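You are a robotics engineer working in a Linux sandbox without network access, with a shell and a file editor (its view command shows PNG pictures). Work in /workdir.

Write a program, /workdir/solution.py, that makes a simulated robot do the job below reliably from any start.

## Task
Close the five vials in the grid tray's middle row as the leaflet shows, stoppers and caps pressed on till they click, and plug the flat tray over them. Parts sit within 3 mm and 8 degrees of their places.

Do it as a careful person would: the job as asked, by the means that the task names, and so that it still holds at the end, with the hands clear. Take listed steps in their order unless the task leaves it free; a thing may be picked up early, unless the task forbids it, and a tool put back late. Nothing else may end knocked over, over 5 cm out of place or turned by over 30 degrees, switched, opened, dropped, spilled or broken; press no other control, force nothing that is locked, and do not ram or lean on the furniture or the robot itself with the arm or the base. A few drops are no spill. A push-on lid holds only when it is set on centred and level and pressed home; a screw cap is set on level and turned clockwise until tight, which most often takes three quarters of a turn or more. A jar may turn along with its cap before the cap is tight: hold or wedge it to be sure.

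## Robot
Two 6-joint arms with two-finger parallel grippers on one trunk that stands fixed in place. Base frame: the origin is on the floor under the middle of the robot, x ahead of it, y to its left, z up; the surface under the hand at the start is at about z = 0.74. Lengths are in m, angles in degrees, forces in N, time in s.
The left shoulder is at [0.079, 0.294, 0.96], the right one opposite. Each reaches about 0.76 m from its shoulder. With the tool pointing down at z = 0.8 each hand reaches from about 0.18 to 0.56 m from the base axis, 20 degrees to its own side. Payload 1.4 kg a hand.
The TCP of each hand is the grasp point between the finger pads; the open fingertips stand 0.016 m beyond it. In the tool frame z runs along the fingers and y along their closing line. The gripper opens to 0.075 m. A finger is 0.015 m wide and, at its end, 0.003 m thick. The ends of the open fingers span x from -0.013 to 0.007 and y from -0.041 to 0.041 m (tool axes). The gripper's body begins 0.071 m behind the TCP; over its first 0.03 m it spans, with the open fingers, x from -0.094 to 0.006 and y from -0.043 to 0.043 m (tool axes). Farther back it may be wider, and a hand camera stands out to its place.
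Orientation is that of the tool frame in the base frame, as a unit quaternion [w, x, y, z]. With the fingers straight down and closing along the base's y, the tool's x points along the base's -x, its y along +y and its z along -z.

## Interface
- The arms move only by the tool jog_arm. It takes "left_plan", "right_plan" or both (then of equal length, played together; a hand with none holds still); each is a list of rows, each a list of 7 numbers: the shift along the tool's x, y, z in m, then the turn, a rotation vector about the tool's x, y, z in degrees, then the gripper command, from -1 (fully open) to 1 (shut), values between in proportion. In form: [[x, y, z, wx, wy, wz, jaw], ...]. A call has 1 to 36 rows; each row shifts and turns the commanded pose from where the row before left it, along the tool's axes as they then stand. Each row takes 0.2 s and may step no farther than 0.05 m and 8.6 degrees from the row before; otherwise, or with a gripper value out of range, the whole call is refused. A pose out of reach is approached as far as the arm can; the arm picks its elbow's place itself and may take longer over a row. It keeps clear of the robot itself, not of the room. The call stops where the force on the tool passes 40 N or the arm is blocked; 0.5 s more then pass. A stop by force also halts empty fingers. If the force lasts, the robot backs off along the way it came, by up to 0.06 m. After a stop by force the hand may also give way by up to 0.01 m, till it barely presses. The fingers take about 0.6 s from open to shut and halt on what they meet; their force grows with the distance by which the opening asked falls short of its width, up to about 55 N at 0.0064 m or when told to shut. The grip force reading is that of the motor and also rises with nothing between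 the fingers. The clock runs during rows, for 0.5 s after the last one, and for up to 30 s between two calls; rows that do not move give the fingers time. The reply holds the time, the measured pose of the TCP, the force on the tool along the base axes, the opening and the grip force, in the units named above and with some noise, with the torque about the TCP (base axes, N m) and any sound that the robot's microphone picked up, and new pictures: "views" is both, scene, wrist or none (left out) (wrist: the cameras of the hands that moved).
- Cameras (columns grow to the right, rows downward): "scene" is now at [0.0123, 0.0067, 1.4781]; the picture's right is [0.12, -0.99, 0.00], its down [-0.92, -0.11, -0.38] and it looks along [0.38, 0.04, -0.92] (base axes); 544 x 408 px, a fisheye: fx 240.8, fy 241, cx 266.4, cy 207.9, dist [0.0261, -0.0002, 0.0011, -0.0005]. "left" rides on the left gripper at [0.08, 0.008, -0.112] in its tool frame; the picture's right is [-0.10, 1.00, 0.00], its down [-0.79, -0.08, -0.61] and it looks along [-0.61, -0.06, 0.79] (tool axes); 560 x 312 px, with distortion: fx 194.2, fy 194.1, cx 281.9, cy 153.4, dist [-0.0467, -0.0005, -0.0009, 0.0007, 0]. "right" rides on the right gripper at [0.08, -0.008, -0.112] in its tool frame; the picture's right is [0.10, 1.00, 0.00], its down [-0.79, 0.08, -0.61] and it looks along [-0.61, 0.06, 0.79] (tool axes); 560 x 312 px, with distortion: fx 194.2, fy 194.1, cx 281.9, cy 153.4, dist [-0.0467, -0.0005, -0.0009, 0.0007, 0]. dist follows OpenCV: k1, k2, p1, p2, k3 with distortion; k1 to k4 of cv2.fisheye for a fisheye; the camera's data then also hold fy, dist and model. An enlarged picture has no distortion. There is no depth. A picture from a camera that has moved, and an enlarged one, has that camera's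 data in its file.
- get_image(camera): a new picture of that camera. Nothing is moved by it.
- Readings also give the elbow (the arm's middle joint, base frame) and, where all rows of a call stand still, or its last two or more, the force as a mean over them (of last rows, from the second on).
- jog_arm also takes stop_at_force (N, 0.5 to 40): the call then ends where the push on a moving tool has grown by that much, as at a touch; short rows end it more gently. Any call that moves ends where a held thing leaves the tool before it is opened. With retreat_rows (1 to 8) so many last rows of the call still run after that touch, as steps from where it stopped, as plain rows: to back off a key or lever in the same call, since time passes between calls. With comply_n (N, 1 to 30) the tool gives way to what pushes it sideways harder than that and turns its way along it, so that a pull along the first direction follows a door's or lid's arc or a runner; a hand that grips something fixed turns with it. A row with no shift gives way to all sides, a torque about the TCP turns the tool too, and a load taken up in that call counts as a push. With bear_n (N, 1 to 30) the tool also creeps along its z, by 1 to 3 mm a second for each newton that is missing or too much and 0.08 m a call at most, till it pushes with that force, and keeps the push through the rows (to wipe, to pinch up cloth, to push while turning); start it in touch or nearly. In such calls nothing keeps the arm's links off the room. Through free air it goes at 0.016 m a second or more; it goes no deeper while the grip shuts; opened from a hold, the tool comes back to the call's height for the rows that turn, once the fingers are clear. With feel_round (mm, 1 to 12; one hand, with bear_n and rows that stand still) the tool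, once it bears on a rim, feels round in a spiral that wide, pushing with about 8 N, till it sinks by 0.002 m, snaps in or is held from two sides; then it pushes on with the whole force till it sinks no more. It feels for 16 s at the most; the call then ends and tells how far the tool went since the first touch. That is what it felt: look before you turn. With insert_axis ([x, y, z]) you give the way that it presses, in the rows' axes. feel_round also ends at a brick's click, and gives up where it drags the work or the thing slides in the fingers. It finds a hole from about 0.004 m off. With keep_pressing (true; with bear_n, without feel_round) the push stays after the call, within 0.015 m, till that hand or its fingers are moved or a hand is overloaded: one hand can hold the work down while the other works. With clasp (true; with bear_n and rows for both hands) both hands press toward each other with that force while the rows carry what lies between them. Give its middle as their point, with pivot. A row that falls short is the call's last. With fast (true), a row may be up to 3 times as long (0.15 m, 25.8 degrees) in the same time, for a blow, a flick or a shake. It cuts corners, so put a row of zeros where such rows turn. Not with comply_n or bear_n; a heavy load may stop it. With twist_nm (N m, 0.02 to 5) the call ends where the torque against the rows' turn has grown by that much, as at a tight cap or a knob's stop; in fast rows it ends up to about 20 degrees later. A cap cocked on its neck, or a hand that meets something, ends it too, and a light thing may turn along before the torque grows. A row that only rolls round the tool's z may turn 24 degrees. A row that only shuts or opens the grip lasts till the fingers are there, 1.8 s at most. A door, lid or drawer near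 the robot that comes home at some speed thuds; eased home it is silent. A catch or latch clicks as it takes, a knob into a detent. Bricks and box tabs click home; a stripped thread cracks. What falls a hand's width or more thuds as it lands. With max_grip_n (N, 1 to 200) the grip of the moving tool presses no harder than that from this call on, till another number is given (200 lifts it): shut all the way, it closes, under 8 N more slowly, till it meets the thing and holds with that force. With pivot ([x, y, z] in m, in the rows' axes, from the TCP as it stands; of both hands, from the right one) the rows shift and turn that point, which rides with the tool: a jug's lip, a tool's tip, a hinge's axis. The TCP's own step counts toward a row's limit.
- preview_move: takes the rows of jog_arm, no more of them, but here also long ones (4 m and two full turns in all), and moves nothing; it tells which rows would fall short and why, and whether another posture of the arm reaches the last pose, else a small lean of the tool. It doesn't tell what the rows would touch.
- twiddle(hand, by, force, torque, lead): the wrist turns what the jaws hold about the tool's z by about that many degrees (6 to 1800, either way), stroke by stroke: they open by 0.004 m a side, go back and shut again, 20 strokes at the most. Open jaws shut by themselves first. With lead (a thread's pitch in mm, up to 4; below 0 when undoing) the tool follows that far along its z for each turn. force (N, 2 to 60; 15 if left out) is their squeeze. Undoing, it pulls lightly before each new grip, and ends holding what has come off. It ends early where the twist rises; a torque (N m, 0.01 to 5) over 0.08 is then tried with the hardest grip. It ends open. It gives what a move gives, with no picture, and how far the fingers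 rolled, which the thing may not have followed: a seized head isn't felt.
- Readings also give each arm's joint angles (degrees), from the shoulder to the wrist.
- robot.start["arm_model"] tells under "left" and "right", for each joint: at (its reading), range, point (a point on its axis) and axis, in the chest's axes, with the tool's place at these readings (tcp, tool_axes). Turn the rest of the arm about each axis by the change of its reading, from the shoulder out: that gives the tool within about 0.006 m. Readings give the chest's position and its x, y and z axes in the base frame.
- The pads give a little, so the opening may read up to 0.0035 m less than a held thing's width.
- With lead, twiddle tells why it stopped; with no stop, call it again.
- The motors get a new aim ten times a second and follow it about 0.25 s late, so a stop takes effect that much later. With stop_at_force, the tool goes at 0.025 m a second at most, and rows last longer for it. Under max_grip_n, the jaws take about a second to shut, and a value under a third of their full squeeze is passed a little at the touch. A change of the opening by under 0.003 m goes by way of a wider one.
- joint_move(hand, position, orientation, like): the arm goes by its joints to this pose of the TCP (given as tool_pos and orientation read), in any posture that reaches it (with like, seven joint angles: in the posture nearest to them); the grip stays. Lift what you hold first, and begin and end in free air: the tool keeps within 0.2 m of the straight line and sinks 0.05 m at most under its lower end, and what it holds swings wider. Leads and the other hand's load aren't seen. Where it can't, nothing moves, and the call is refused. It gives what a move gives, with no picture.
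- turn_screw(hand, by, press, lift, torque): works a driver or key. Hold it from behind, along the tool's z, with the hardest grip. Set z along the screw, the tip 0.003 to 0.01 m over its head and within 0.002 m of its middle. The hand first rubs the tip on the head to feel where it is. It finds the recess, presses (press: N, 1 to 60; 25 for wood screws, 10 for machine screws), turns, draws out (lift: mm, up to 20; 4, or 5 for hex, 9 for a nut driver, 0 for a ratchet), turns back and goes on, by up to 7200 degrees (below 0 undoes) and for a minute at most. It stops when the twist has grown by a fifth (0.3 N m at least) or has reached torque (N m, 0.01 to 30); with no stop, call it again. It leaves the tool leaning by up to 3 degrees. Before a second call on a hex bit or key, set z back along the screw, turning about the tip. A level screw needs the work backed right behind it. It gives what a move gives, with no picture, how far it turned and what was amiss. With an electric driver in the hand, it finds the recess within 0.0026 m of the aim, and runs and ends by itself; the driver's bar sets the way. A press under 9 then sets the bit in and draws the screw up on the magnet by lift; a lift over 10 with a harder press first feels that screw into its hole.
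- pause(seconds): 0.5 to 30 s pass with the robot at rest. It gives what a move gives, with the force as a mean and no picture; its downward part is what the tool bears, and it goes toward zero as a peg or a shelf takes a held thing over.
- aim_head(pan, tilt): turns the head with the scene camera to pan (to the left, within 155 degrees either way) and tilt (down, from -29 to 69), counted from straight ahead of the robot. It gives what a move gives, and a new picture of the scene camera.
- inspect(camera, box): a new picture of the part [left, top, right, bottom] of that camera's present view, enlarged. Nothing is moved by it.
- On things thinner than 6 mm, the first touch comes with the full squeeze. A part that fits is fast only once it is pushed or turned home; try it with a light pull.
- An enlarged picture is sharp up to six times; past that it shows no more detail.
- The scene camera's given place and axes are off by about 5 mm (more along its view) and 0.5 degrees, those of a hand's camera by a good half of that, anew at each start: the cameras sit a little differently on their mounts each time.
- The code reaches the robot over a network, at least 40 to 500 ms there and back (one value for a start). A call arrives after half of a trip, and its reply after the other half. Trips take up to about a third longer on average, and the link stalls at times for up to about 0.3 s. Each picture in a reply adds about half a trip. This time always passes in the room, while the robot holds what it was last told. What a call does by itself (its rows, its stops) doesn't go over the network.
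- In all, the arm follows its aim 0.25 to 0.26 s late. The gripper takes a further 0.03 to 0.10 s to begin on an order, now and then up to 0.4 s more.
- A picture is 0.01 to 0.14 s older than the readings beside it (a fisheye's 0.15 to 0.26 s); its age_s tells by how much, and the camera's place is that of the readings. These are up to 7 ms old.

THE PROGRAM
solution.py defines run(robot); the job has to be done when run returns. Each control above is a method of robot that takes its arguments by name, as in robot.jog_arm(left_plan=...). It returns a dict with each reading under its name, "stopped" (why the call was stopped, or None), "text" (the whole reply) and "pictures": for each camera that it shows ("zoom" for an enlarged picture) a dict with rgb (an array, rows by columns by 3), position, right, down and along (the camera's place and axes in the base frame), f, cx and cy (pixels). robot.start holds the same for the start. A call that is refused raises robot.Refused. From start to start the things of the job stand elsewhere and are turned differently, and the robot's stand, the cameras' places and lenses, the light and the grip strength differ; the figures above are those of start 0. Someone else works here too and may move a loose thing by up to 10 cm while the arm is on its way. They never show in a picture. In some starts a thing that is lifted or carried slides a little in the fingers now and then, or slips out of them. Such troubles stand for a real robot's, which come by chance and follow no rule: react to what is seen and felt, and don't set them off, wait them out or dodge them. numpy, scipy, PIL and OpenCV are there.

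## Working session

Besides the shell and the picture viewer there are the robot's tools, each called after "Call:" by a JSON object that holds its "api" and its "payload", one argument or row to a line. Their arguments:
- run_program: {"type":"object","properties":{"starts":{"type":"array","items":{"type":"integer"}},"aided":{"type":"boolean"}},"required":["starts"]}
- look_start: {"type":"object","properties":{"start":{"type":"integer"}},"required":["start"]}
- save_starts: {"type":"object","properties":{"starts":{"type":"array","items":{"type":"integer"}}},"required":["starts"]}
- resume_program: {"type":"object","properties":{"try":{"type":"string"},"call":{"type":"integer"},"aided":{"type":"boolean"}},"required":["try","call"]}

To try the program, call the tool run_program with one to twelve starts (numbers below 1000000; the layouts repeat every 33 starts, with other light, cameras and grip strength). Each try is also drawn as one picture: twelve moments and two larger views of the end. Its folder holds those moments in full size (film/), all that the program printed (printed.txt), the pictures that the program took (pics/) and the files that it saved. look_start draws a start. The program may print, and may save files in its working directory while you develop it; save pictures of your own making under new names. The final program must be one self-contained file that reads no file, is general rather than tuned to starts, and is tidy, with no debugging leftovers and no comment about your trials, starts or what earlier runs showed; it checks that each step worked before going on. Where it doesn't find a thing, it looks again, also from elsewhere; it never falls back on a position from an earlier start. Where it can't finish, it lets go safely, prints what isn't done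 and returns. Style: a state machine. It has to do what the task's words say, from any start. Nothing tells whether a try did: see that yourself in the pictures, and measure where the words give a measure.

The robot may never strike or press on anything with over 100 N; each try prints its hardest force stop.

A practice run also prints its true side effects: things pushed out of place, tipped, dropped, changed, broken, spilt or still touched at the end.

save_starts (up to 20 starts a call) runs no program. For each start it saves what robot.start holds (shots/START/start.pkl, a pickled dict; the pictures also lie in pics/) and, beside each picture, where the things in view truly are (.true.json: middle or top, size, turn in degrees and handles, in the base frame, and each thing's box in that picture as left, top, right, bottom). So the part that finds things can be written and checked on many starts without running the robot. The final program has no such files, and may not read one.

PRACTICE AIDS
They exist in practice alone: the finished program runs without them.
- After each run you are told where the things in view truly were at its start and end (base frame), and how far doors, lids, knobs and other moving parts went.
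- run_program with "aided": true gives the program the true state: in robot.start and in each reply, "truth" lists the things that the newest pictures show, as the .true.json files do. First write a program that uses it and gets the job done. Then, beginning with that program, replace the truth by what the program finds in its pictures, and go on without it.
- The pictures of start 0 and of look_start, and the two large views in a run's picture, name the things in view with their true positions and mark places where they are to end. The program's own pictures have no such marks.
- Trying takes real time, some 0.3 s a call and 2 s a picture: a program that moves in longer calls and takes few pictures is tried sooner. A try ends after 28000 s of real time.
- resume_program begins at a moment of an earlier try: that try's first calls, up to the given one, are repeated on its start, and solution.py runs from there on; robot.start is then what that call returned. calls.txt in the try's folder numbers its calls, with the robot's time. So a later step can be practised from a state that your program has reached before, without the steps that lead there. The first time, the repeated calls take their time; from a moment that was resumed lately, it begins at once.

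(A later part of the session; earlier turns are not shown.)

```bash
cd /workdir && cat src/10_geometry.py src/20_models.py
```

```text
"""Closes five vials in the grid tray's middle row and plugs the cover tray over them."""
import itertools
from collections import Counter, namedtuple
from dataclasses import dataclass
from enum import Enum
from functools import partial

import cv2
import numpy as np
from scipy.ndimage import map_coordinates, minimum_filter1d
from scipy.optimize import linear_sum_assignment
from scipy.spatial.transform import Rotation

MM = 1e-3
DEG = np.pi / 180
X, Y, Z = np.eye(3)
TABLE = 0.74


class Trouble(Exception):
    """A step did not work out as expected."""


# ---------------------------------------------------------------- geometry

def norm(v):
    return np.linalg.norm(v, axis=-1)


def unit(v):
    return v / (norm(v)[..., None] + 1e-12)


def wrap(angle, period=2 * np.pi):
    return (angle + period / 2) % period - period / 2


def bearing(v):
    return np.arctan2(v[..., 1], v[..., 0])


def turn(rotvec):
    return Rotation.from_rotvec(np.array(rotvec).reshape(-1, 3)).as_matrix().reshape(np.shape(rotvec) + (3,))


def turn_of(matrix):
    return Rotation.from_matrix(matrix.reshape(-1, 3, 3)).as_rotvec().reshape(matrix.shape[:-1])


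def combinations(*values):
    """One flat array for each list of values; together they run through every combination."""
    return [each.ravel() for each in np.meshgrid(*values, indexing="ij")]


def circle(count):
    angle = (np.arange(count) + 0.5) * 2 * np.pi / count
    return np.c_[np.cos(angle), np.sin(angle), np.zeros(count)]


def beyond(a, b):
    """The signed distance from a body that is bounded by two surfaces at right angles, given those from each."""
    return np.where((a > 0) & (b > 0), np.hypot(a, b), np.maximum(a, b))


class Pose:
    """A rigid placement, or an array of them; calling it carries points from its own frame to the outer one."""

    def __init__(self, p=(0.0, 0.0, 0.0), R=np.eye(3)):
        count = np.broadcast_shapes(np.shape(p)[:-1], np.shape(R)[:-2])
        self.p, self.R = np.zeros(count + (3,)) + p, np.zeros(count + (3, 3)) + R

    @staticmethod
    def stack(poses):
        return Pose(np.concatenate([pose.p.reshape(-1, 3) for pose in poses]),
                    np.concatenate([pose.R.reshape(-1, 3, 3) for pose in poses]))

    def __call__(self, points):
        return points @ self.R.swapaxes(-1, -2) + (self.p if np.ndim(points) == 1 else self.p[..., None, :])

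    def __matmul__(self, other):
        return Pose((self.R @ other.p[..., None])[..., 0] + self.p, self.R @ other.R)

    def __add__(self, shift):
        return Pose(self.p + shift, self.R)

    def __getitem__(self, index):
        return Pose(self.p[index], self.R[index])

    def __len__(self):
        return len(self.p)

    @property
    def inverse(self):
        return Pose(R=self.R.swapaxes(-1, -2)) @ Pose(-self.p)

    @property
    def axis(self):
        return self.R[..., 2]

    @property
    def tilt(self):
        return np.arccos(np.clip(self.R[..., 2, 2], -1, 1))

    def stepped(self, step):
        return Pose(self.p + step[..., :3], turn(step[..., 3:]) @ self.R)

    def step_to(self, other):
        return np.concatenate([other.p - self.p, turn_of(other.R @ self.R.swapaxes(-1, -2))], -1)


def spun(axis, angle):
    return Pose(R=turn(np.multiply.outer(angle, axis)))


def leaning(heading, pitch):
    """The tool with a level closing line and the fingers `pitch` off straight down, toward `heading`."""
    return spun(Z, heading) @ spun(Y, np.pi - pitch)


def robust_fit(residual, x, spread, scale, rounds=3):
    """Gauss-Newton with Cauchy weights and a zero-mean prior of the given spread."""
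    for _ in range(rounds):
        r = residual(x)
        jacobian = np.stack([(residual(x + 1e-6 * e) - r) / 1e-6 for e in np.eye(len(x))], 1)
        weighted = jacobian.T / (scale ** 2 + r ** 2)
        x = x - np.linalg.solve(weighted @ jacobian + np.diag(spread ** -2.0), weighted @ r + x / spread ** 2)
    return x


# ---------------------------------------------------------------- pictures

class View:
    """A picture with its lens and the pose (right, down, along) of its camera."""

    def __init__(self, picture, pose=None):
        self.rgb = np.asarray(picture["rgb"], np.float32)
        self.size = np.array(self.rgb.shape[1::-1])
        self.focal = np.array([picture["f"], picture.get("fy", picture["f"])])
        self.centre = np.array([picture["cx"], picture["cy"]])
        self.model = picture.get("model")
        self.dist = np.array(picture.get("dist", ()), float)
        u, _, v = np.linalg.svd(np.array([picture[axis] for axis in ("right", "down", "along")]).T)
        self.pose = Pose(picture["position"], u @ v) if pose is None else pose
        self.clear = np.pad(np.ones(self.size[::-1] - 6, np.uint8), 3)
        self.tool = None

    def pixels(self, flat):
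        """Pixels of points on the camera's plane at unit depth."""
        k, r2 = self.dist, (flat ** 2).sum(-1, keepdims=True)
        if self.model == "fisheye":
            r = np.sqrt(r2) + 1e-12
            a = np.arctan(r)
            flat = flat * a / r * (1 + k[0] * a ** 2 + k[1] * a ** 4 + k[2] * a ** 6 + k[3] * a ** 8)
        elif len(k):
            r2 = np.minimum(r2, 5.0)
            skew = k[[3, 2]]
            flat = flat * (1 + k[0] * r2 + k[1] * r2 ** 2 + k[4] * r2 ** 3 + 2 * (flat @ skew)[..., None]) + skew * r2
        return self.centre + self.focal * flat

    def flat(self, pixels):
        flat = (np.asarray(pixels, float) - self.centre) / self.focal
        if not len(self.dist):
            return flat
        undistort = cv2.fisheye.undistortPoints if self.model == "fisheye" else cv2.undistortPoints
        return undistort(flat.reshape(-1, 1, 2), np.eye(3), self.dist).reshape(flat.shape)

    def project(self, points):
        local = (np.asarray(points) - self.pose.p) @ self.pose.R
        return self.pixels(local[..., :2] / np.maximum(local[..., 2:], 1e-3))

    def on_level(self, pixels, height):
        flat = self.flat(pixels)
        rays = np.concatenate([flat, np.ones_like(flat[..., :1])], -1) @ self.pose.R.T
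        return self.pose.p + rays * (height - self.pose.p[2]) / rays[..., 2:]

    def shows(self, pixels):
        at = np.clip(pixels + 0.5, 0, self.size - 1).astype(int)
        return self.clear[at[..., 1], at[..., 0]] > 0

    def mask(self, corners, border=0):
        """Leaves the part of the picture that a convex body takes up, and `border` pixels more, out of all matching."""
        hull = cv2.convexHull(self.project(corners).clip(-5000, 5000).round().astype(np.int32))
        cv2.fillConvexPoly(self.clear, hull, 0)
        cv2.polylines(self.clear, [hull], True, 0, 2 * border + 1)

    def hide(self, shape, pose, border=2):
        for block in shape.blocks:
            self.mask(pose(block.points), border)

    def sample(self, points):
        """Colours at a grid of points in the room; zero outside the picture."""
        return cv2.remap(self.rgb, self.project(points).astype(np.float32), None, cv2.INTER_LINEAR)

    def scale_at(self, point):
        """Pixels per metre at a point."""
        return self.focal[0] / max((point - self.pose.p) @ self.pose.R[:, 2], 0.02)

    def box_around(self, point, radius):
        """The box whose enlargement shows `radius` round the point."""
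        local = self.pose.inverse(point)
        middle, half = local[:2] / local[2], radius / local[2]
        wanted = np.r_[middle - half, middle + half]
        box = np.r_[self.pixels(middle) - 5, self.pixels(middle) + 5]
        gain = 0.7 * self.focal[0] / (1 + (middle @ middle + half if self.model == "fisheye" else 0))
        for _ in range(12):
            corners = self.flat(box[[[0, 1], [2, 1], [0, 3], [2, 3]]])
            box += gain * (wanted - np.r_[corners.min(0), corners.max(0)])
            box = np.clip(box, [0, 0, 16, 16], np.r_[self.size - 16, self.size])
        return [int(round(v)) for v in box]


def blueness(rgb):
    return (rgb[..., 2] - rgb[..., 1]) / 100


def darkness(rgb):
    return -np.sqrt(np.maximum(rgb[..., 1], 0) / 30)


def whiteness(rgb):
    return rgb.min(-1) / 150


def greyness(rgb):
    return 4 * (rgb[..., 0] - rgb[..., 1]) / (rgb[..., 1] + 30)


def glass_on_green(rgb):
    return greyness(rgb) - 0.7 * np.log(rgb[..., 1] + 10)


def glass_on_white(rgb):
    return 0.8 * greyness(rgb) - 1.7 * np.log(rgb[..., 1] + 10)


def find_edges(image, pixels, normals, reach):
    """Along each normal: the offset of the steepest fall (of colour pictures, change) and its size."""
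    pace = 0.25 if reach <= 4 else 0.5
    gap = int(round(2 / pace))
    offsets = np.arange(-reach - 1, reach + 1.01, pace)
    at = pixels[:, None] + normals[:, None] * offsets[:, None]
    layers = np.moveaxis(np.atleast_3d(image), 2, 0)
    profiles = np.stack([map_coordinates(layer, [at[..., 1], at[..., 0]], order=1, mode="nearest")
                         for layer in layers], -1)
    fall = profiles[:, :-gap] - profiles[:, gap:]
    fall = fall[..., 0] if len(layers) == 1 else norm(fall)
    offsets = offsets[gap // 2:-gap // 2]
    peak = (fall * (1 - 0.4 * (offsets / reach) ** 2)).argmax(1)
    size = fall[np.arange(len(peak)), peak]
    weight = np.clip(fall - 0.5 * size[:, None], 0, None) * (abs(offsets - offsets[peak, None]) < 2.5) + 1e-9
    return weight @ offsets / weight.sum(1), size


def drawn(view, outline, pose):
    """A model's edge points, their pixels and their outward normals in the picture."""
    eye = pose.inverse(view.pose.p)
    points, outward = outline(eye)
    ahead = (pose(points) - view.pose.p) @ view.pose.axis > 15 * MM
    points, outward = points[ahead], outward[ahead]
    pixels = view.project(pose(points))
    along = view.project(pose(points + 1e-5 * unit(np.cross(points - eye, outward)))) - pixels
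    return points, pixels, unit(np.c_[along[:, 1], -along[:, 0]])


def seek(view, image, outline, poses, pace, contrast):
    """Of an array of like poses, `pace` apart, the one at which most of a model's edges are met."""
    middle = poses[len(poses) // 2]
    points, pixels, normals = drawn(view, outline, middle)
    few = slice(None, None, 1 + len(points) // 100)
    slope = np.stack(np.gradient(cv2.GaussianBlur(image, (0, 0), 0.8))[::-1], -1) * view.clear[..., None]
    slope = cv2.GaussianBlur(slope / (norm(slope)[..., None] + contrast), (0, 0), 0.8 * pace * view.scale_at(middle.p))
    scores = []
    for first in range(0, len(poses), 5000):
        at = np.clip(view.project(poses[first:first + 5000](points[few])) + 0.5, 0, view.size - 1).astype(int)
        scores.append(-(slope[at[..., 1], at[..., 0]] * normals[few]).sum((1, 2)))
    return poses[np.concatenate(scores).argmax()]


def spread_out(pose, axes, radius, pace):
    """Copies of a pose, shifted over a disc in the plane of the first two axes."""
    steps = np.arange(-(radius // pace), radius // pace + 1) * pace
    shifts = np.stack(combinations(steps, steps), -1)
    return pose + shifts[norm(shifts) <= radius] @ axes[:, :2].T


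class Match(namedtuple("Match", "pose share count")):
    """A fitted pose, with the share and the number of the model's edge points that the picture bears out."""

    @property
    def merit(self):
        return self.count * self.share


def best_of(matches):
    return max(matches, key=lambda match: match.merit, default=Match(None, 0.0, 0))


def match_edges(view, image, outline, guess, spread, reaches, contrast, axes=np.eye(3), start=None, centre=np.zeros(3)):
    """Moves a model from `guess`, or from `start`, till its edges lie on those of the picture.

    `outline(eye)` gives edge points and their outward normals in the model's frame. `spread` tells how far
    `guess` may be off along `axes` and about them at the model's `centre`; `reaches` are the rounds' search widths.
    """
    frame, pivot, back = np.kron(np.eye(2), axes), guess @ Pose(centre), Pose(-centre)
    x = np.zeros(6) if start is None else frame.T @ pivot.step_to(start @ Pose(centre))
    scale = view.scale_at(pivot.p)
    share, count = 0.0, 0
    for reach in reaches:
        reach = max(2.0, np.ceil(reach * scale))
        points, pixels, normals = drawn(view, outline, pivot.stepped(frame @ x) @ back)
        keep = view.shows(pixels)
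        if keep.sum() < 12:
            return Match(guess, 0.0, 0)
        points, pixels, normals = points[keep] - centre, pixels[keep], normals[keep]
        offset, size = find_edges(image, pixels, normals, reach)
        found, edges = size > contrast, pixels + normals * offset[:, None]

        def residual(trial):
            moved = view.project(pivot.stepped(frame @ trial)(points[found]))
            return ((moved - edges[found]) * normals[found]).sum(1)

        x = robust_fit(residual, x, np.asarray(spread) / 3, reach / 4)
        count = int((abs(residual(x)) < max(0.8, 0.2 * MM * scale)).sum())
        share = count / len(points)
    return Match(pivot.stepped(frame @ x) @ back, share, count)


class Block:
    """A convex body: a level rectangle grown by the radii of (radius, height) pairs. All are given in mm."""

    def __init__(self, *profile, half=(0, 0), at=(0, 0)):
        radii, heights = np.array(profile, float).T * MM
        ring = circle(64)
        core = (np.r_[at, 0] + np.sign(ring) * np.r_[half, 0]) * MM
        self.points = np.concatenate([core + ring * r + Z * h for r, h in zip(radii, heights)])
        self.centre = np.r_[np.array(at) * MM, heights[[0, -1]].mean()]
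        self.half = np.r_[np.array(half) * MM, np.ptp(heights) / 2]
        self.radius = radii.max()

    def distance(self, points):
        dx, dy, dz = np.moveaxis(abs(points - self.centre) - self.half, -1, 0)
        return beyond(beyond(dx, dy) - self.radius, dz)

    def balls(self):
        """Rows (x, y, z, radius) of balls that roughly fill the block."""
        half = np.maximum(self.half - Z * 0.6 * self.radius, 0)
        spans = [c + np.linspace(-h, h, 1 + int(np.ceil(h / (9 * MM)))) for c, h in zip(self.centre, half)]
        return np.stack(combinations(*spans, self.radius), -1)

    def rim(self, eye):
        """Corners of the silhouette, and the outward normals of the planes through its sides and the eye."""
        across = np.linalg.svd((self.centre - eye)[None])[2]
        local = (self.points - eye) @ across.T
        corners = self.points[cv2.convexHull((local[:, 1:] / local[:, :1]).astype(np.float32), returnPoints=False)[:, 0]]
        normals = unit(np.cross(corners - eye, np.roll(corners, -1, 0) - corners))
        return corners, normals * np.sign(normals @ (eye - self.centre))[:, None]


class Shape:
    """A union of blocks."""

    def __init__(self, *blocks, pace=0.7 * MM):
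        self.blocks, self.pace = blocks, pace
        self.points = np.concatenate([block.points for block in blocks])
        self.centre = (self.points.min(0) + self.points.max(0)) / 2
        self.size = norm(self.points - self.centre).max()
        self.height = self.points[:, 2].max()
        self.balls = np.concatenate([block.balls() for block in blocks])

    def distance(self, points):
        return np.min([block.distance(points) for block in self.blocks], 0)

    def outline(self, eye):
        """Points and normals of the silhouette as seen from `eye`."""
        rims = [block.rim(eye) for block in self.blocks]
        parts = []
        for corners, normals in rims:
            sides = np.roll(corners, -1, 0) - corners
            ends = np.cumsum(norm(sides))
            along = np.arange(self.pace / 2, ends[-1], self.pace)
            side = np.searchsorted(ends, along)
            points = corners[side] + sides[side] + unit(sides[side]) * (along - ends[side])[:, None]
            free = np.all([((points + 0.1 * MM * normals[side] - eye) @ other.T).max(1) > 0 for _, other in rims], 0)
            parts.append((points[free], normals[side[free]]))
        return joined(parts)


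def placed(pose, balls):
    centres = pose(balls[:, :3])
    return np.concatenate([centres, np.broadcast_to(balls[:, 3:], centres[..., :1].shape)], -1)


def joined(outlines):
    return tuple(np.concatenate(each) for each in zip(*outlines))


# ---------------------------------------------------------------- shapes

STOPPER = Shape(Block((5.5, 0), (6.25, 1), (6.25, 9)), Block((9.5, 9), (9.5, 12.4), (8.9, 13)))
CAP = Shape(Block((12.8, 0), (12.8, 10.5), (12.5, 13.1), (11.7, 13.9)))
VIAL = Shape(Block((11, 0), (12.4, 1.5), (12.4, 32), (11.5, 35.5), (8, 40)), Block((8, 40), (8, 44)),
             Block((9.5, 44), (10, 44.5), (10, 47.3), (9.3, 48)), pace=MM)
VIAL_LIP = Shape(VIAL.blocks[-1])
CLOSED_VIAL = Shape(Block((13, 0), (13, 40)))
POWDER = Shape(Block((10.4, 1.5), (11.2, 2.5), (11.2, 13.2)), pace=MM)

POSTS = [Shape(Block((2.2, 0), (2.8, 0.6), (2.8, 10.3), at=(x, 0)), Block((6, 10.3), (6, 52.4), at=(x, 0)), pace=2 * MM)
         for x in (-122, 122)]
SLAB = Block((4.6, 52.3), (8.1, 53.8), (9.6, 57.3), (9.6, 64), (8.1, 67.5), (4.6, 69), half=(127.4, 17.5))
COVER = Shape(SLAB, *POSTS[0].blocks, *POSTS[1].blocks, pace=3 * MM)
PIN_LENGTH = 10.3 * MM

STAND = Shape(Block((0.5, 0), (0.5, 2), half=(90, 40)),
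              *(Block((0.5, 2), (0.5, 57), half=(3.5, 34.5), at=(x, 0)) for x in (-75.5, 75.5)), pace=4 * MM)
LEAFLET = Shape(Block((1, 0), (1, 305), half=(1, 213)), pace=8 * MM)
LEAFLET_LEAN = spun(Y, 30.5 * DEG)
TRUNK = Shape(Block((20, 0), (20, 1020), half=(115, 340)), Block((20, 1020), (20, 1600), half=(90, 120)))

TRAY = Shape(Block((8, -28), (8, 0), half=(129, 56)))
TRAY_HALF = np.array([137, 64]) * MM
TRAY_TOP = TABLE + 28 * MM
HOLE_PITCH = 44 * MM
HOLE_RADIUS = 13 * MM
HOLES = np.array([[i * HOLE_PITCH, j * 38 * MM, 0] for j in (0, -1, 1) for i in range(-2, 3)])
SOCKETS = np.array([[-122, 0, 0], [122, 0, 0]]) * MM


def vial_outline(eye):
    return joined([shape.outline(eye) for shape in (VIAL, VIAL_LIP, POWDER)])


def straight_edge(a, b, count):
    return np.linspace(a, b, count + 2)[1:-1]


def across_sight(points, tangents, outward, eye):
    """Normals of edges that are square to the line of sight, on the side of `outward`."""
    normals = unit(np.cross(points - eye, tangents))
    return normals * np.sign((normals * outward).sum(-1))[:, None]


def tray_outline(eye):
    """Edges of the grid tray's top face; the normals point from white to dark."""
    out = np.tile(circle(16), (len(HOLES), 1))
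    bore = np.repeat(HOLES, 16, 0) + out * HOLE_RADIUS
    chamfer_seen = ((eye - bore) * (Z - out)).sum(1) > 0
    points, normals = [bore + np.where(chamfer_seen[:, None], -Z, out) * MM], [-out]
    for axis, side in itertools.product((0, 1), (-1, 1)):
        normal, along = np.eye(3)[axis] * side, np.eye(3)[1 - axis] * (TRAY_HALF[1 - axis] - 8 * MM)
        middle = normal * (TRAY_HALF[axis] - 0.3 * MM) - Z * 0.3 * MM
        points.append(straight_edge(middle - along, middle + along, 12 + 14 * axis))
        normals.append(np.tile(normal, (len(points[-1]), 1)))
    points, normals = np.concatenate(points), np.concatenate(normals)
    return points, across_sight(points, np.cross(Z, normals), normals, eye)


# ---------------------------------------------------------------- the hand, in the tool's frame

FULLY_OPEN = 75 * MM
FINGER_TIP = 16 * MM
FINGER_FLAT = 6.5 * MM
FINGER_EDGE = np.array([[-21.6, 0, -4], [-9.4, 0, 11], [-4.5, 0, 16],
                        [6.3, 1.2, 16], [6.3, 2.8, 16], [6.5, 4.2, 7], [6.5, 6.2, -4]]) * MM


def finger_flare(back):
    """The x of a finger's flared edge, `back` behind its tip."""
    return np.interp(back, np.array([0, 36, 62, 90]) * MM, np.array([-4.5, -35, -82, -94]) * MM)


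def finger_thickness(back):
    return np.interp(back, np.array([0, 33, 66, 90]) * MM, np.array([2.8, 9, 30, 30]) * MM)


def finger_section(opening, side, back, margin=0.0, count=2):
    return np.stack(combinations(np.linspace(finger_flare(back) - margin, FINGER_FLAT + margin, count),
                                 side * (opening / 2 + np.array([-margin, finger_thickness(back) + margin])),
                                 [FINGER_TIP - back]), -1)


def finger_slabs(opening, margin):
    """Corners of the convex pieces of both fingers."""
    backs = np.array([0, 33, 48, 62, 88]) * MM - margin
    return [np.concatenate([finger_section(opening, side, back, margin) for back in pair])
            for side in (-1, 1) for pair in zip(backs, backs[1:])]


def fingertips_outline(eye):
    parts = []
    for side in (-1, 1):
        corners, out = (FINGER_EDGE + Y * FULLY_OPEN / 2) * [1, side, 1], Y * side
        for first, count, outward in ((0, 20, -out), (1, 12, -out), (3, 6, Z), (4, 14, out), (5, 14, out)):
            a, b = corners[first:first + 2]
            points = straight_edge(a, b, count)
            parts.append((points, across_sight(points, b - a, outward, eye)))
    return joined(parts)


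def hand_balls(opening):
    """Balls that stand for the hand; they grow toward the wrist, whose place is less sure."""
    fingers = [finger_section(opening, side, back * MM, count=2 + back // 20)
               for side in (-1, 1) for back in (0, 7, 14, 22, 32, 42, 52, 64, 86)]
    body = np.stack(combinations(np.linspace(-94, 6, 4), np.linspace(-48, 48, 4), [-71, -101]), -1) * MM
    motors = [[-44, 0, z, 36] for z in (-120, -150, -180)]
    camera = [[x, 0, -122, 12] for x in (10, 30, 50, 70)] + [[88, y, -122, 16] for y in (-8, 8)]
    balls = np.r_[np.pad(np.concatenate(fingers + [body]), ((0, 0), (0, 1))), np.array(motors + camera) * MM]
    balls[:, 3] += MM + 0.025 * norm(balls[:, :3] - Z * FINGER_TIP)
    return balls


def pad_point(pitch, depth):
    """The middle of a leaning pad's level section, `depth` above its lowest corner."""
    pad = np.concatenate([finger_section(0, 0, back, count=60) for back in np.arange(0, 30, 0.25) * MM])
    height = leaning(0, pitch)(pad)[:, 2]
    return pad[abs(height - height.min() - depth) < 0.2 * MM].mean(0)
```

```bash
cd /workdir && cat src/25_kinds.py src/27_survey.py src/30_arm.py
```

```text
# ---------------------------------------------------------------- the parts and their grips

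Thing = namedtuple("Thing", "shape pose")


class Grips(namedtuple("Grips", "poses widths costs")):
    """Arrays: the tool's poses in the part's frame, the widths between the pads, and how unwelcome each grip is."""

    def only(self, index):
        return Grips(*(each[index] for each in self))


def round_grips(width, height, depth):
    """Grips across a round part, at every slant to its axis; upright parts are best taken at a small slant."""
    slants = np.arange(-180, 180, 5) * DEG
    slants = np.r_[slants, np.array([42.5, 47.5]) * DEG]
    pads = np.array([pad_point(np.clip(wrap(slant, np.pi), -30 * DEG, 50 * DEG), depth * MM) for slant in slants])
    poses = leaning(0, slants) @ Pose(-pads) + Z * height * MM
    return Grips(poses, np.full(len(poses), width * MM), np.minimum(((slants - 15 * DEG) / (40 * DEG)) ** 2, 1))


def cover_grips():
    """Grips on the rim, as one holds a plate, and grips on a post, to turn the cover over."""
    along, depth, angle, roll = combinations(np.arange(-99, 100, 11) * MM, np.array([11, 15]) * MM,
                                             np.arange(20, 161, 10) * DEG, [-np.pi / 2, np.pi / 2])
    tips = np.c_[along, depth - 27 * MM, np.full(len(along), SLAB.centre[2])]
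    rim = leaning(angle, np.pi / 2) @ spun(Z, roll) @ Pose([-MM, 0, -FINGER_TIP]) + tips
    heading, pitch = combinations(np.arange(0, 360, 15) * DEG, np.arange(-30, 61, 10) * DEG)
    pads = np.array([pad_point(each, 14 * MM) for each in pitch])
    post = spun(X, np.pi) @ leaning(heading, pitch) @ Pose(-pads) + (SOCKETS[0] + Z * 27 * MM)
    poses = Pose.stack([rim, post])
    widths = np.r_[np.full(len(rim), 16.5 * MM), np.full(len(post), 12 * MM)]
    costs = np.r_[(along / (70 * MM)) ** 2 + 0.3 * (depth < 13 * MM), 1 + 0.3 * np.cos(heading) ** 2]
    balls = hand_balls(30 * MM)
    free = (COVER.distance(poses(balls[:, :3])) - balls[:, 3]).min(1) > 0
    return Grips(poses[free], widths[free], costs[free])


@dataclass(eq=False)
class Kind:
    """What the program knows of one kind of part. Heights are those of its foot over the tray's top."""
    name: str
    shape: Shape
    grips: Grips
    features: tuple           # picture values that fall across its outline
    contrast: float           # by at least this much
    entry: float              # the height at which it first meets its seat
    home: float               # the height at which it is home
    leeway: float             # how far short of home it may be let go
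    push: float               # the force that it is set in with
    rests: tuple              # the tilts, in degrees, at which it may be put on the table
    details: tuple = ()       # shapes whose outlines show within its own
    symmetry: int = 36
    squeeze: float = 30

    @property
    def turns(self):
        return spun(Z, np.arange(self.symmetry) * 2 * np.pi / self.symmetry)

    def outline(self, eye, above=-np.inf):
        points, normals = joined([shape.outline(eye) for shape in (self.shape, *self.details)])
        return points[points[:, 2] > above], normals[points[:, 2] > above]

    def resting(self, tilt):
        """The part's pose on a surface at the origin, its middle over it."""
        pose = spun(X, tilt * DEG) @ Pose(-self.shape.centre)
        return pose + Z * -pose(self.shape.points)[:, 2].min()

    def way_out(self, tools):
        """The shift that takes open fingers clear of the part."""
        if self.shape is COVER:
            return -35 * MM * tools.axis
        return Z * (self.shape.height / 2 + 18 * MM)


VIALS = Kind("vial", VIAL, round_grips(24.8, 28.5, 7), (glass_on_green, glass_on_white), 0.04,
             entry=0, home=-16 * MM, leeway=4 * MM, push=3, rests=(0,), details=(VIAL_LIP, POWDER))
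STOPPERS = Kind("stopper", STOPPER, round_grips(19, 11, 5), (darkness,), 0.05,
                entry=32 * MM, home=23 * MM, leeway=5 * MM, push=7, rests=(0, 90))
CAPS = Kind("cap", CAP, round_grips(25.7, 9, 5.5), (blueness,), 0.06,
            entry=36 * MM, home=25.7 * MM, leeway=-np.inf, push=15, rests=(0, 90))
COVERS = Kind("cover", COVER, cover_grips(), (greyness,), 0.12,
              entry=0, home=-PIN_LENGTH, leeway=3 * MM, push=8, rests=(90, 180), symmetry=2, squeeze=200)
SMALL_PARTS = (VIALS, STOPPERS, CAPS)


# ---------------------------------------------------------------- finding things on the table

WORKSPACE_MIDDLE = np.array([0.56, -0.03, TABLE])
WORKSPACE_HALF = np.array([0.41, 0.63])


def level_grid(middle, half, pace, height):
    """Points of a level grid; rows run along x, columns along y."""
    xs, ys = (np.arange(m - h, m + h, pace) for m, h in zip(middle, np.broadcast_to(half, 2)))
    return np.stack(np.broadcast_arrays(xs[:, None], ys, height), -1)


def opened(mask, size):
    return cv2.morphologyEx(mask.astype(np.uint8), cv2.MORPH_OPEN, cv2.getStructuringElement(cv2.MORPH_ELLIPSE, (size, size)))


def hole_spots(view, near, radius):
    """Round dark spots of a hole's size on the level of the tray's top."""
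    pace = 1.5 * MM
    grid = level_grid(near[:2], radius, pace, TRAY_TOP)
    white = whiteness(view.sample(grid))
    dark = opened(white < 0.82 * cv2.morphologyEx(white, cv2.MORPH_CLOSE, np.ones((27, 27))), 3)
    _, _, stats, middles = cv2.connectedComponentsWithStats(dark)
    area = stats[:, 4] * pace ** 2 / (np.pi * HOLE_RADIUS ** 2)
    fill = stats[:, 4] / stats[:, 2:4].max(1).clip(1) ** 2
    spots = middles[(area > 0.55) & (area < 1.6) & (fill > 0.55)]
    return grid[0, 0] + np.c_[spots[:, ::-1] * pace, np.zeros(len(spots))]


def tray_guesses(spots, expected, count=8):
    """The placements of the hole grid that explain most spots, each with its pairs (spot, hole)."""
    seen, model = spots[:, 0] + 1j * spots[:, 1], HOLES[:, 0] + 1j * HOLES[:, 1]
    guesses = []
    for a, b in itertools.permutations(seen, 2):
        factor = (b - a) / HOLE_PITCH
        if factor.imag < 0 or not 0.82 < abs(factor) < 1.2:
            continue
        for middle in a - factor * model:
            gaps = abs(seen[:, None] - middle - factor * model)
            near = np.flatnonzero(gaps.min(1) < 10 * MM)
            score = (1 - gaps.min(1)[near] / (20 * MM)).sum() - 10 * abs(middle - complex(*expected[:2]))
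            guesses.append((score, middle, np.angle(factor), near, gaps.argmin(1)[near]))
    kept = []
    for _, middle, angle, near, holes in sorted(guesses, key=lambda guess: -guess[0]):
        if len(near) < 4 or len(kept) == count:
            break
        pose = spun(Z, angle) + [middle.real, middle.imag, TRAY_TOP]
        if all(norm(pose(SOCKETS) - other(SOCKETS)).max() > 25 * MM for other, _, _ in kept):
            kept.append((pose, spots[near], HOLES[holes]))
    return kept


def find_tray(view, near, radius, spread):
    """The best match of the grid tray within `radius` of a point, or None."""
    matches, white = [], whiteness(view.rgb)
    for guess, spots, holes in tray_guesses(hole_spots(view, near, radius + 0.15), near):
        pixels = view.project(spots)
        step = robust_fit(lambda x: (view.project(guess.stepped(x)(holes)) - pixels).ravel(),
                          np.zeros(6), np.asarray(spread), 1.5, 6)
        matches.append(match_edges(view, white, tray_outline, guess, spread,
                                   (3 * MM, 1.5 * MM, 0), 0.08, start=guess.stepped(step)))
    best = best_of(matches)
    return best if best.share > 0.45 and best.count > 70 else None


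class TableMap(View):
    """Pictures from one place, redrawn as if the camera looked straight down; later ones replace earlier ones."""
    PACE = 1.25 * MM
    ON_TABLE = np.array([0.03, 0.03, 1e-4, 1e-3, 1e-3, 0.2])

    def __init__(self, views, middle, half):
        grid = level_grid(middle, half, self.PACE, TABLE)
        rgb, seen = views[0].sample(grid), views[0].shows(views[0].project(grid))
        coarse = rgb.copy()
        for view in views[1:]:
            part = view.shows(view.project(grid))
            fine = view.sample(grid)[part]
            rgb[part] = fine * np.median((coarse[part][::7] + 1) / (fine[::7] + 1), 0)
        eye = views[0].pose.p
        cy, cx, f = (eye - grid[0, 0]) / self.PACE
        super().__init__({"rgb": rgb, "f": f, "cx": cx, "cy": cy, "position": eye, "right": Y, "down": X, "along": -Z})
        self.grid = grid
        self.clear &= seen
        self.compare_with_table()

    def compare_with_table(self):
        """Gives each pixel its colour relative to the bare table near it, and marks what is not table."""
        logs = np.log(cv2.GaussianBlur(self.rgb, (0, 0), 0.8) + 8)
        green = (logs[..., 1] - logs[..., 0] > 0.08) & (logs[..., 1] > logs[..., 2] - 0.1) & (self.clear > 0)
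        table = np.median(logs[green][::11], 0) if green.sum() > 500 else np.zeros(3)
        for _ in range(2):
            self.light = (logs - table)[..., 1]
            self.red, _, self.blue = np.moveaxis(logs - table, 2, 0) - self.light
            bare = (np.hypot(self.red, self.blue) < 0.12) & (self.light > -0.6) & (self.clear > 0)
            sums = cv2.resize(np.dstack([logs, bare]) * bare[..., None], None, fx=1 / 8, fy=1 / 8, interpolation=cv2.INTER_AREA)
            sums = cv2.GaussianBlur(sums, (0, 0), 5) + 0.01 * sums.mean((0, 1)) + 1e-9
            table = cv2.resize(sums[..., :3] / sums[..., 3:], bare.shape[::-1])
        self.bare = opened(bare, 3) > 0
        self.top = np.zeros_like(self.clear)
        for patch in sorted(self.patches(opened(bare, 9), 0.01), key=len)[-1:]:
            cv2.fillConvexPoly(self.top, cv2.convexHull(patch.astype(np.int32)), 1)

    def patches(self, mask, least, most=np.inf):
        """Pixels of the connected parts of a mask whose areas lie between the bounds."""
        _, labels, stats, _ = cv2.connectedComponentsWithStats(mask.astype(np.uint8) & self.clear)
        return [np.argwhere(labels[top:top + height, left:left + width] == label)[:, ::-1] + [left, top]
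                for label, (left, top, width, height, area) in enumerate(stats)
                if label and least < area * self.PACE ** 2 < most]

    def find_cover(self, white):
        """Tries the cover upright, on either side and upside down on every long white patch."""
        image, matches = greyness(self.rgb) + self.light, []
        for patch in self.patches(opened((self.light + self.red > white - 0.25) & ~self.bare, 5) & self.top, 15e-4, 0.03):
            middle, sides, angle = cv2.minAreaRect(patch.astype(np.float32))
            yaw = -angle * DEG + (np.pi / 2 if sides[0] > sides[1] else 0)
            for tilt, lift in ((0, 4 * MM), (90, 0), (-90, 0), (180, 0), (165, 0), (-165, 0)) if max(sides) * self.PACE > 0.2 else ():
                pose = spun(Z, yaw) @ COVERS.resting(tilt) + Z * (TABLE + lift)
                face = np.r_[pose(SLAB.centre)[:2], pose(SLAB.points)[:, 2].max() - 6 * MM]
                guess = pose + (self.on_level(middle, face[2]) - face)
                matches.append(match_edges(self, image, COVER.outline, guess, [0.03, 0.03, 3 * MM, 0.08, 0.08, 0.1],
                                           (10 * MM, 5 * MM, 3 * MM, 0), 0.15, centre=COVER.centre))
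        best = best_of(matches)
        return best.pose if best.share > 0.4 else None

    def find_stand(self, cover):
        """The cover's stand: under the cover, or wherever much is left unexplained."""
        image = greyness(self.rgb)
        rest = cv2.distanceTransform(1 - opened(~self.bare & self.clear & self.top, 7), cv2.DIST_L2, 3) * self.PACE
        places = self.grid[::3, ::3][(opened(~self.bare, 25) & self.top & (rest < 45 * MM))[::3, ::3] > 0]
        guesses = [seek(self, image, STAND.outline, Pose(places), 4 * MM, 0.05)] if len(places) else []
        if cover is not None:
            beneath = spread_out(Pose([*cover(SLAB.centre)[:2], TABLE]), np.eye(3), 30 * MM, 3 * MM)
            guesses.append(seek(self, image, STAND.outline, beneath, 3 * MM, 0.05))
        matches = [match_edges(self, image, STAND.outline, guess, self.ON_TABLE / 3, (6 * MM, 3 * MM, 0), 0.12)
                   for guess in guesses]
        return best_of(match for match in matches if match.share > 0.4 and match.count > 20).pose

    def value(self, image, points):
        at = np.clip(self.project(points) + 0.5, 0, self.size - 1).astype(int)
        return image[at[..., 1], at[..., 0]]

    def find_parts(self):
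        near_top = cv2.dilate(self.top, np.ones((9, 9)))
        grey = (abs(self.red - 0.26) < 0.13) & (abs(self.blue - 0.09) < 0.17)
        marks = ((CAPS, self.blue > 0.45, 350, 1000, 7), (VIALS, grey & (self.light > -0.08), 170, 800, 13),
                 (STOPPERS, grey & (self.light < -0.5), 170, 520, 9))
        things = []
        for kind, mask, least, most, height in marks:
            image = kind.features[0](self.rgb)
            for patch in self.patches(opened(mask & self.clear, 7) & near_top, least * MM ** 2, most * MM ** 2):
                guess = Pose(self.on_level(patch.mean(0), TABLE + height * MM) - Z * height * MM)
                match = match_edges(self, image, kind.shape.outline, guess, self.ON_TABLE * [1, 1, 1, 1, 1, 1e-3],
                                    (4 * MM, 0), 2 * kind.contrast)
                DEBUG.append((kind.name, match, len(patch) * 1.25 ** 2))
                if match.share > 0.4:
                    things.append(Thing(kind.shape, match.pose))
                    self.hide(*things[-1], 3)
        return things

    def find_clutter(self):
        """Upright cylinders round all that is neither table nor a known thing, and tall boxes for the large."""
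        things, eye = [], self.pose.p
        for patch in self.patches(opened(~self.bare & self.clear & self.top, 7), 2.5e-4):
            points = self.on_level(patch, TABLE)
            frame = spun(Z, bearing(points.mean(0) - eye)) + [*eye[:2], TABLE]
            local = frame.inverse(points)
            (near, right, _), (far, left, _) = local.min(0), local.max(0)
            radius = (left - right) / 2
            if radius < 55 * MM:
                height = max(1.3 * (far - near - 2 * radius) / far * (eye[2] - TABLE), 10 * MM) + 6 * MM
                block = Block((radius / MM + 2, 0), (radius / MM + 2, height / MM))
                things.append(Thing(Shape(block), frame @ Pose([near + radius, left - radius, 0])))
            else:
                half = np.ptp(points, axis=0) / 2
                block = Block((1, 0), (1, min(2 * half.max() / MM, 280)), half=half[:2] / MM)
                things.append(Thing(Shape(block), Pose(points.min(0) + half)))
        return things


def find_leaflet(view, tray):
    """The board that stands behind the tray, or None."""
    image = whiteness(view.rgb)
    feet = spread_out(Pose([tray.p[0] + 0.13, tray.p[1], TABLE]), np.eye(3), 0.22, 7 * MM)
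    match = best_of(match_edges(view, image, LEAFLET.outline,
                                seek(view, image, LEAFLET.outline, feet @ spun(Z, yaw) @ LEAFLET_LEAN, 7 * MM, 0.05),
                                TableMap.ON_TABLE, (20 * MM, 10 * MM, 0), 0.08) for yaw in np.arange(-15, 16, 5) * DEG)
    return match.pose if match.share > 0.35 else None


class Scene:
    """What stands on the table, as the head camera shows it. `stacks` counts the parts on each of the five seats."""

    def __init__(self, views, stacks):
        self.map = chart = TableMap(views, WORKSPACE_MIDDLE, WORKSPACE_HALF)
        self.things = [Thing(TRUNK, Pose())]
        match = find_tray(chart, WORKSPACE_MIDDLE, 0.25, chart.ON_TABLE)
        if match is None:
            raise Trouble("the grid tray is not to be seen")
        self.tray = match.pose
        white = np.median(chart.value(chart.light + chart.red, self.tray((HOLES[1:5] + HOLES[5:9]) / 2)))
        self.add(TRAY, self.tray)
        for seat in np.flatnonzero(stacks):
            self.add(CLOSED_VIAL, self.tray @ Pose(HOLES[seat]))
        views[0].hide(TRAY, self.tray, 0)
        self.add(LEAFLET, find_leaflet(views[0], self.tray), 4)
        cover = chart.find_cover(white)
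        self.add(COVER, cover)
        self.add(STAND, chart.find_stand(cover))
        self.things += chart.find_parts()
        self.things += chart.find_clutter()

    def add(self, shape, pose, border=2):
        if pose is not None:
            self.things.append(Thing(shape, pose))
            self.map.hide(shape, pose, border)

    def loose(self, kind):
        return [thing.pose for thing in self.things if thing.shape is kind.shape]

    def without(self, point):
        """All things but the part that stands at that point, or the vial under it."""
        return [thing for thing in self.things
                if norm(thing.pose(Z * 25 * MM * (thing.shape is CLOSED_VIAL)) - point) > 4 * MM or thing.shape is STAND]


DEBUG = []


# ---------------------------------------------------------------- arms

SHOULDER, UPPER_ARM, FOREARM, WRIST = 0.02 * X, 0.264 * Z, 0.245 * X + 0.06 * Z, 0.074 * X
LINKS = ((Z, SHOULDER), (Y, UPPER_ARM), (Y, FOREARM), (Y, WRIST), (Z, 0 * X), (X, 0 * X))
FLANGE = spun(Y, np.pi / 2) @ Pose([0.044, 0, 0.1663])
LOWEST_ANGLES = np.array([-135, -12, -60, -83, -72, -112]) * DEG
HIGHEST_ANGLES = np.array([135, 110, 62, 83, 72, 112]) * DEG
STIFFNESS = np.array([80, 100, 100, 10, 10, 10])


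def link_frames(angles):
    """The frames at the ends of an arm's links, from its base."""
    steps = (spun(axis, angle) @ Pose(link) for (axis, link), angle in zip(LINKS, np.moveaxis(angles, -1, 0)))
    return list(itertools.accumulate(steps, Pose.__matmul__))


def joint_angles(tool):
    """The angles, elbow up, for a tool pose given from the arm's base; out of reach the arm comes out straight."""
    wrist = tool @ FLANGE.inverse
    swing = bearing(wrist.p)
    wrist = spun(Z, -swing) @ wrist
    R = wrist.R
    pitch, roll = np.arctan2(-R[..., 2, 0], R[..., 0, 0]), np.arctan2(-R[..., 1, 2], R[..., 1, 1])
    span = wrist.p - SHOULDER - spun(Y, pitch)(WRIST)
    upper, fore = norm(UPPER_ARM), norm(FOREARM)
    bend = np.arccos(np.clip((norm(span) ** 2 - upper ** 2 - fore ** 2) / (2 * upper * fore), -1, 1))
    shoulder = np.arctan2(span[..., 0], span[..., 2]) - np.arctan2(fore * np.sin(bend), upper + fore * np.cos(bend))
    elbow = bend - np.arctan2(FOREARM[0], FOREARM[2])
    return np.stack([swing, shoulder, elbow, pitch - shoulder - elbow, np.arcsin(R[..., 1, 0].clip(-1, 1)), roll], -1)


def slack(angles):
    """How far the joints are from the nearest end of their ranges."""
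    return np.minimum(angles - LOWEST_ANGLES, HIGHEST_ANGLES - angles).min(-1)


def rows_between(start, goal, jaw, pace):
    shift, spin = goal.p - start.p, turn_of(start.R.T @ goal.R)
    count = int(np.ceil(max(1, norm(shift) / pace, norm(spin) / min(8 * DEG, 5 * pace))))
    return [[*map(float, shift @ start.R @ turn(spin * i / count) / count), *map(float, spin / count / DEG), jaw]
            for i in range(count)]


class Kinematics:
    """Where the tool truly is at the angles that the motors read.

    The errors are: the joints' zeros, their sag, a shift and turn at the tool, and those of the head camera's frame.
    """
    SPREAD = np.r_[np.array([1.2, 1.5, 1.5, 3, 2, 3, 0.6, 0.6, 0.6, 0.4, 0.5]) * DEG,
                   [0.7 * MM] * 3, [0.3 * DEG] * 3, 8 * MM, 8 * MM, 2 * MM, 0.4 * DEG]
    USUAL_SAG = np.array([0.4, 0.3, 0.6, 0.9, 0.5]) * DEG

    def __init__(self, base, errors=0 * SPREAD):
        self.errors = errors
        self.base = spun(Z, errors[20]) @ Pose(base) + errors[17:20]
        self.tip = Pose().stepped(errors[11:17])

    def bend(self, angles):
        _, upper, elbow, wrist, yaw, _ = np.moveaxis(angles, -1, 0)
        fore, pitch = np.cos(upper + elbow - 0.24), upper + elbow + wrist
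        k = self.errors[6:11] + self.USUAL_SAG
        return self.errors[:6] + np.stack([0 * yaw, k[0] * np.sin(upper) + k[1] * fore, k[2] * fore,
                                           k[3] * np.cos(pitch) * np.cos(yaw), -k[4] * np.sin(pitch) * np.sin(yaw),
                                           0 * yaw], -1)

    def tool(self, angles):
        return self.base @ link_frames(angles + self.bend(angles))[-1] @ FLANGE @ self.tip

    def solve(self, tool):
        bent = joint_angles(self.base.inverse @ tool @ self.tip.inverse)
        return bent - self.bend(bent - self.bend(bent))

    def balls(self, angles, hand):
        """The balls of a hand, and some for the forearm, at each row of angles."""
        _, elbow, wrist, _, _, last = link_frames(angles + self.bend(angles))
        forearm = self.base(np.linspace(wrist.p, elbow.p, 6, axis=1)[:, :3])
        return np.concatenate([placed(self.base @ last @ FLANGE @ self.tip, hand),
                               np.insert(forearm, 3, 42 * MM, axis=2)], 1)


class Arm:
    """One arm, moved in true poses: a model fitted to its camera's pictures corrects the readings."""

    def __init__(self, robot, side):
        self.robot, self.side = robot, side
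        joints = np.array(robot.start["arm_model"][side]["point"]) + robot.start["chest position"]
        self.base = np.r_[joints[0, :2], joints[1, 2]]
        self.model = Kinematics(self.base)
        self.sightings, self.calibrated, self.snapped = [], False, False
        self.take(robot.start)
        self.aim, self.asked_opening = self.read, self.opening
        self.lens = robot.start["pictures"][side]
        self.given_mount = self.mount = self.read.inverse @ View(self.lens).pose
        outward = np.sign(self.base[1])
        self.park = leaning(65 * DEG * outward, 10 * DEG) + self.base + [0.1, 0.25 * outward, 0.04]

    def take(self, reply):
        w, x, y, z = reply[self.side + "_orientation"]
        self.read = Pose(reply[self.side + "_tool_pos"], Rotation.from_quat([x, y, z, w]).as_matrix())
        self.opening = reply[self.side + "_gripper_width"]
        self.force = np.array(reply.get(self.side + "_mean force", reply[self.side + "_ft_force"]))
        self.snapped |= any(sound in str(reply.get("heard")) for sound in ("snap", "click"))
        self.reply = reply

    @property
    def angles(self):
        return joint_angles(self.read + -self.base)

    @property
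    def pose(self):
        return self.model.tool(self.angles)

    def reading(self, angles):
        return link_frames(angles)[-1] @ FLANGE + self.base

    def learn(self, landmark, seen):
        """Refits the model, given where a landmark is and where it now seems to be; gives the sightings' misses."""
        self.sightings.append((self.angles, self.pose.inverse @ seen))
        angles, from_tool = zip(*self.sightings)
        angles, from_tool = np.array(angles), Pose.stack(from_tool)
        weight = np.r_[[1 / MM] * 3, [4 / DEG] * 3]

        def misses(errors):
            return ((Kinematics(self.base, errors).tool(angles) @ from_tool).step_to(landmark) * weight).ravel()

        for scale in (5.0, 1.2):
            self.model = Kinematics(self.base, robust_fit(misses, self.model.errors, Kinematics.SPREAD * scale, scale))
        return norm(misses(self.model.errors).reshape(-1, 6)[:, :3]) * MM

    def drive(self, legs, rest=0, **options):
        """Takes the commanded pose through pairs of an aim and a pace, and then stands still for `rest` rows."""
        jaw, rows = float(np.clip(1 - 2 * self.asked_opening / FULLY_OPEN, -1, 1)), []
        for aim, pace in legs:
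            rows += rows_between(self.aim, aim, jaw, pace)
            self.aim = aim
        rows += [[0, 0, 0, 0, 0, 0, jaw]] * rest
        for first in range(0, len(rows), 36):
            self.take(self.robot.jog_arm(**{self.side + "_plan": rows[first:first + 36]}, **options))
            if self.reply["stopped"] or "out of reach" in self.reply["text"]:
                self.aim = self.read
                raise Trouble(f"the {self.side} arm stopped short ({self.reply['stopped'] or 'out of reach'})")

    def follow(self, route, rest=0):
        """Moves through free air along pairs of joint angles and a pace."""
        self.drive([(self.reading(angles), pace) for angles, pace in route], rest)
        self.aim = self.aim.stepped(0.3 * self.aim.step_to(self.read))

    def nudge(self, step, pace=6 * MM, rest=1):
        """Adds a shift, or a shift and a turn, to the commanded pose."""
        self.drive([(self.aim.stepped(np.r_[step, np.zeros(6 - len(step))]), pace)], rest)

    def slide(self, goal, pace=8 * MM, rest=1):
        """Moves straight to a pose near by."""
        self.nudge(self.read.step_to(self.reading(self.model.solve(goal))), pace, rest)

    def settle(self, goal, within, point=np.zeros(3), tries=6):
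        """Corrects for the joints' friction till a point of the tool is where it would be at `goal`."""
        for _ in range(tries):
            miss, spin = goal(point) - self.pose(point), self.pose.step_to(goal)[3:]
            if norm(miss / within) < 1 and norm(spin) < 1.2 * DEG:
                return
            self.nudge(np.r_[0.7 * miss, 0.4 * spin])

    def give(self, point, force):
        """The step of the commanded pose by which the soft joints press a point of the tool with that force."""
        moved = self.reading(self.angles + 1e-5 * np.eye(6))
        torques = (moved(point) - self.read(point)) @ force / 1e-5
        return torques / STIFFNESS @ self.read.step_to(moved) / 1e-5

    def wiggle(self, radius):
        ring = np.r_[0.6 * circle(5), circle(7), [0 * X]] * radius
        self.drive([(self.aim + shift, 10 * MM) for shift in ring])

    def relax(self):
        self.drive([(self.read, 8 * MM)])

    def grip(self, opening, force=200):
        self.asked_opening = min(opening, FULLY_OPEN)
        self.drive([], 3, max_grip_n=force)

    def as_view(self, picture):
        view = View(picture)
        self.read = view.pose @ self.given_mount.inverse
        view.tool = self.pose
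        view.pose = view.tool @ self.mount
        for slab in finger_slabs(self.opening, 0.8 * MM):
            view.mask(view.tool(slab))
        return view

    def look(self):
        return self.as_view(self.robot.get_image(camera=self.side)["pictures"][self.side])

    def enlarge(self, point, radius):
        box = View(self.lens, self.pose @ self.mount).box_around(point, radius)
        return self.robot.inspect(camera=self.side, box=box)["pictures"]["zoom"]

    def look_at(self, point, radius):
        return self.as_view(self.enlarge(point, radius))

    def find_mount(self):
        """Finds where the camera sits from a picture of the open fingertips."""
        view = View(self.enlarge(self.pose(Z * 8 * MM), 32 * MM), self.given_mount)
        match = best_of(match_edges(view, darkness(view.rgb), fingertips_outline, Pose(shift * MM * X),
                                    [0.02] * 3 + [0.5 * DEG] * 3, (6 * MM, 3 * MM, MM, 0, 0), 0.12) for shift in (0, 4, -4))
        if match.share > 0.6:
            self.mount = match.pose.inverse @ self.given_mount
        return match.share > 0.6
```

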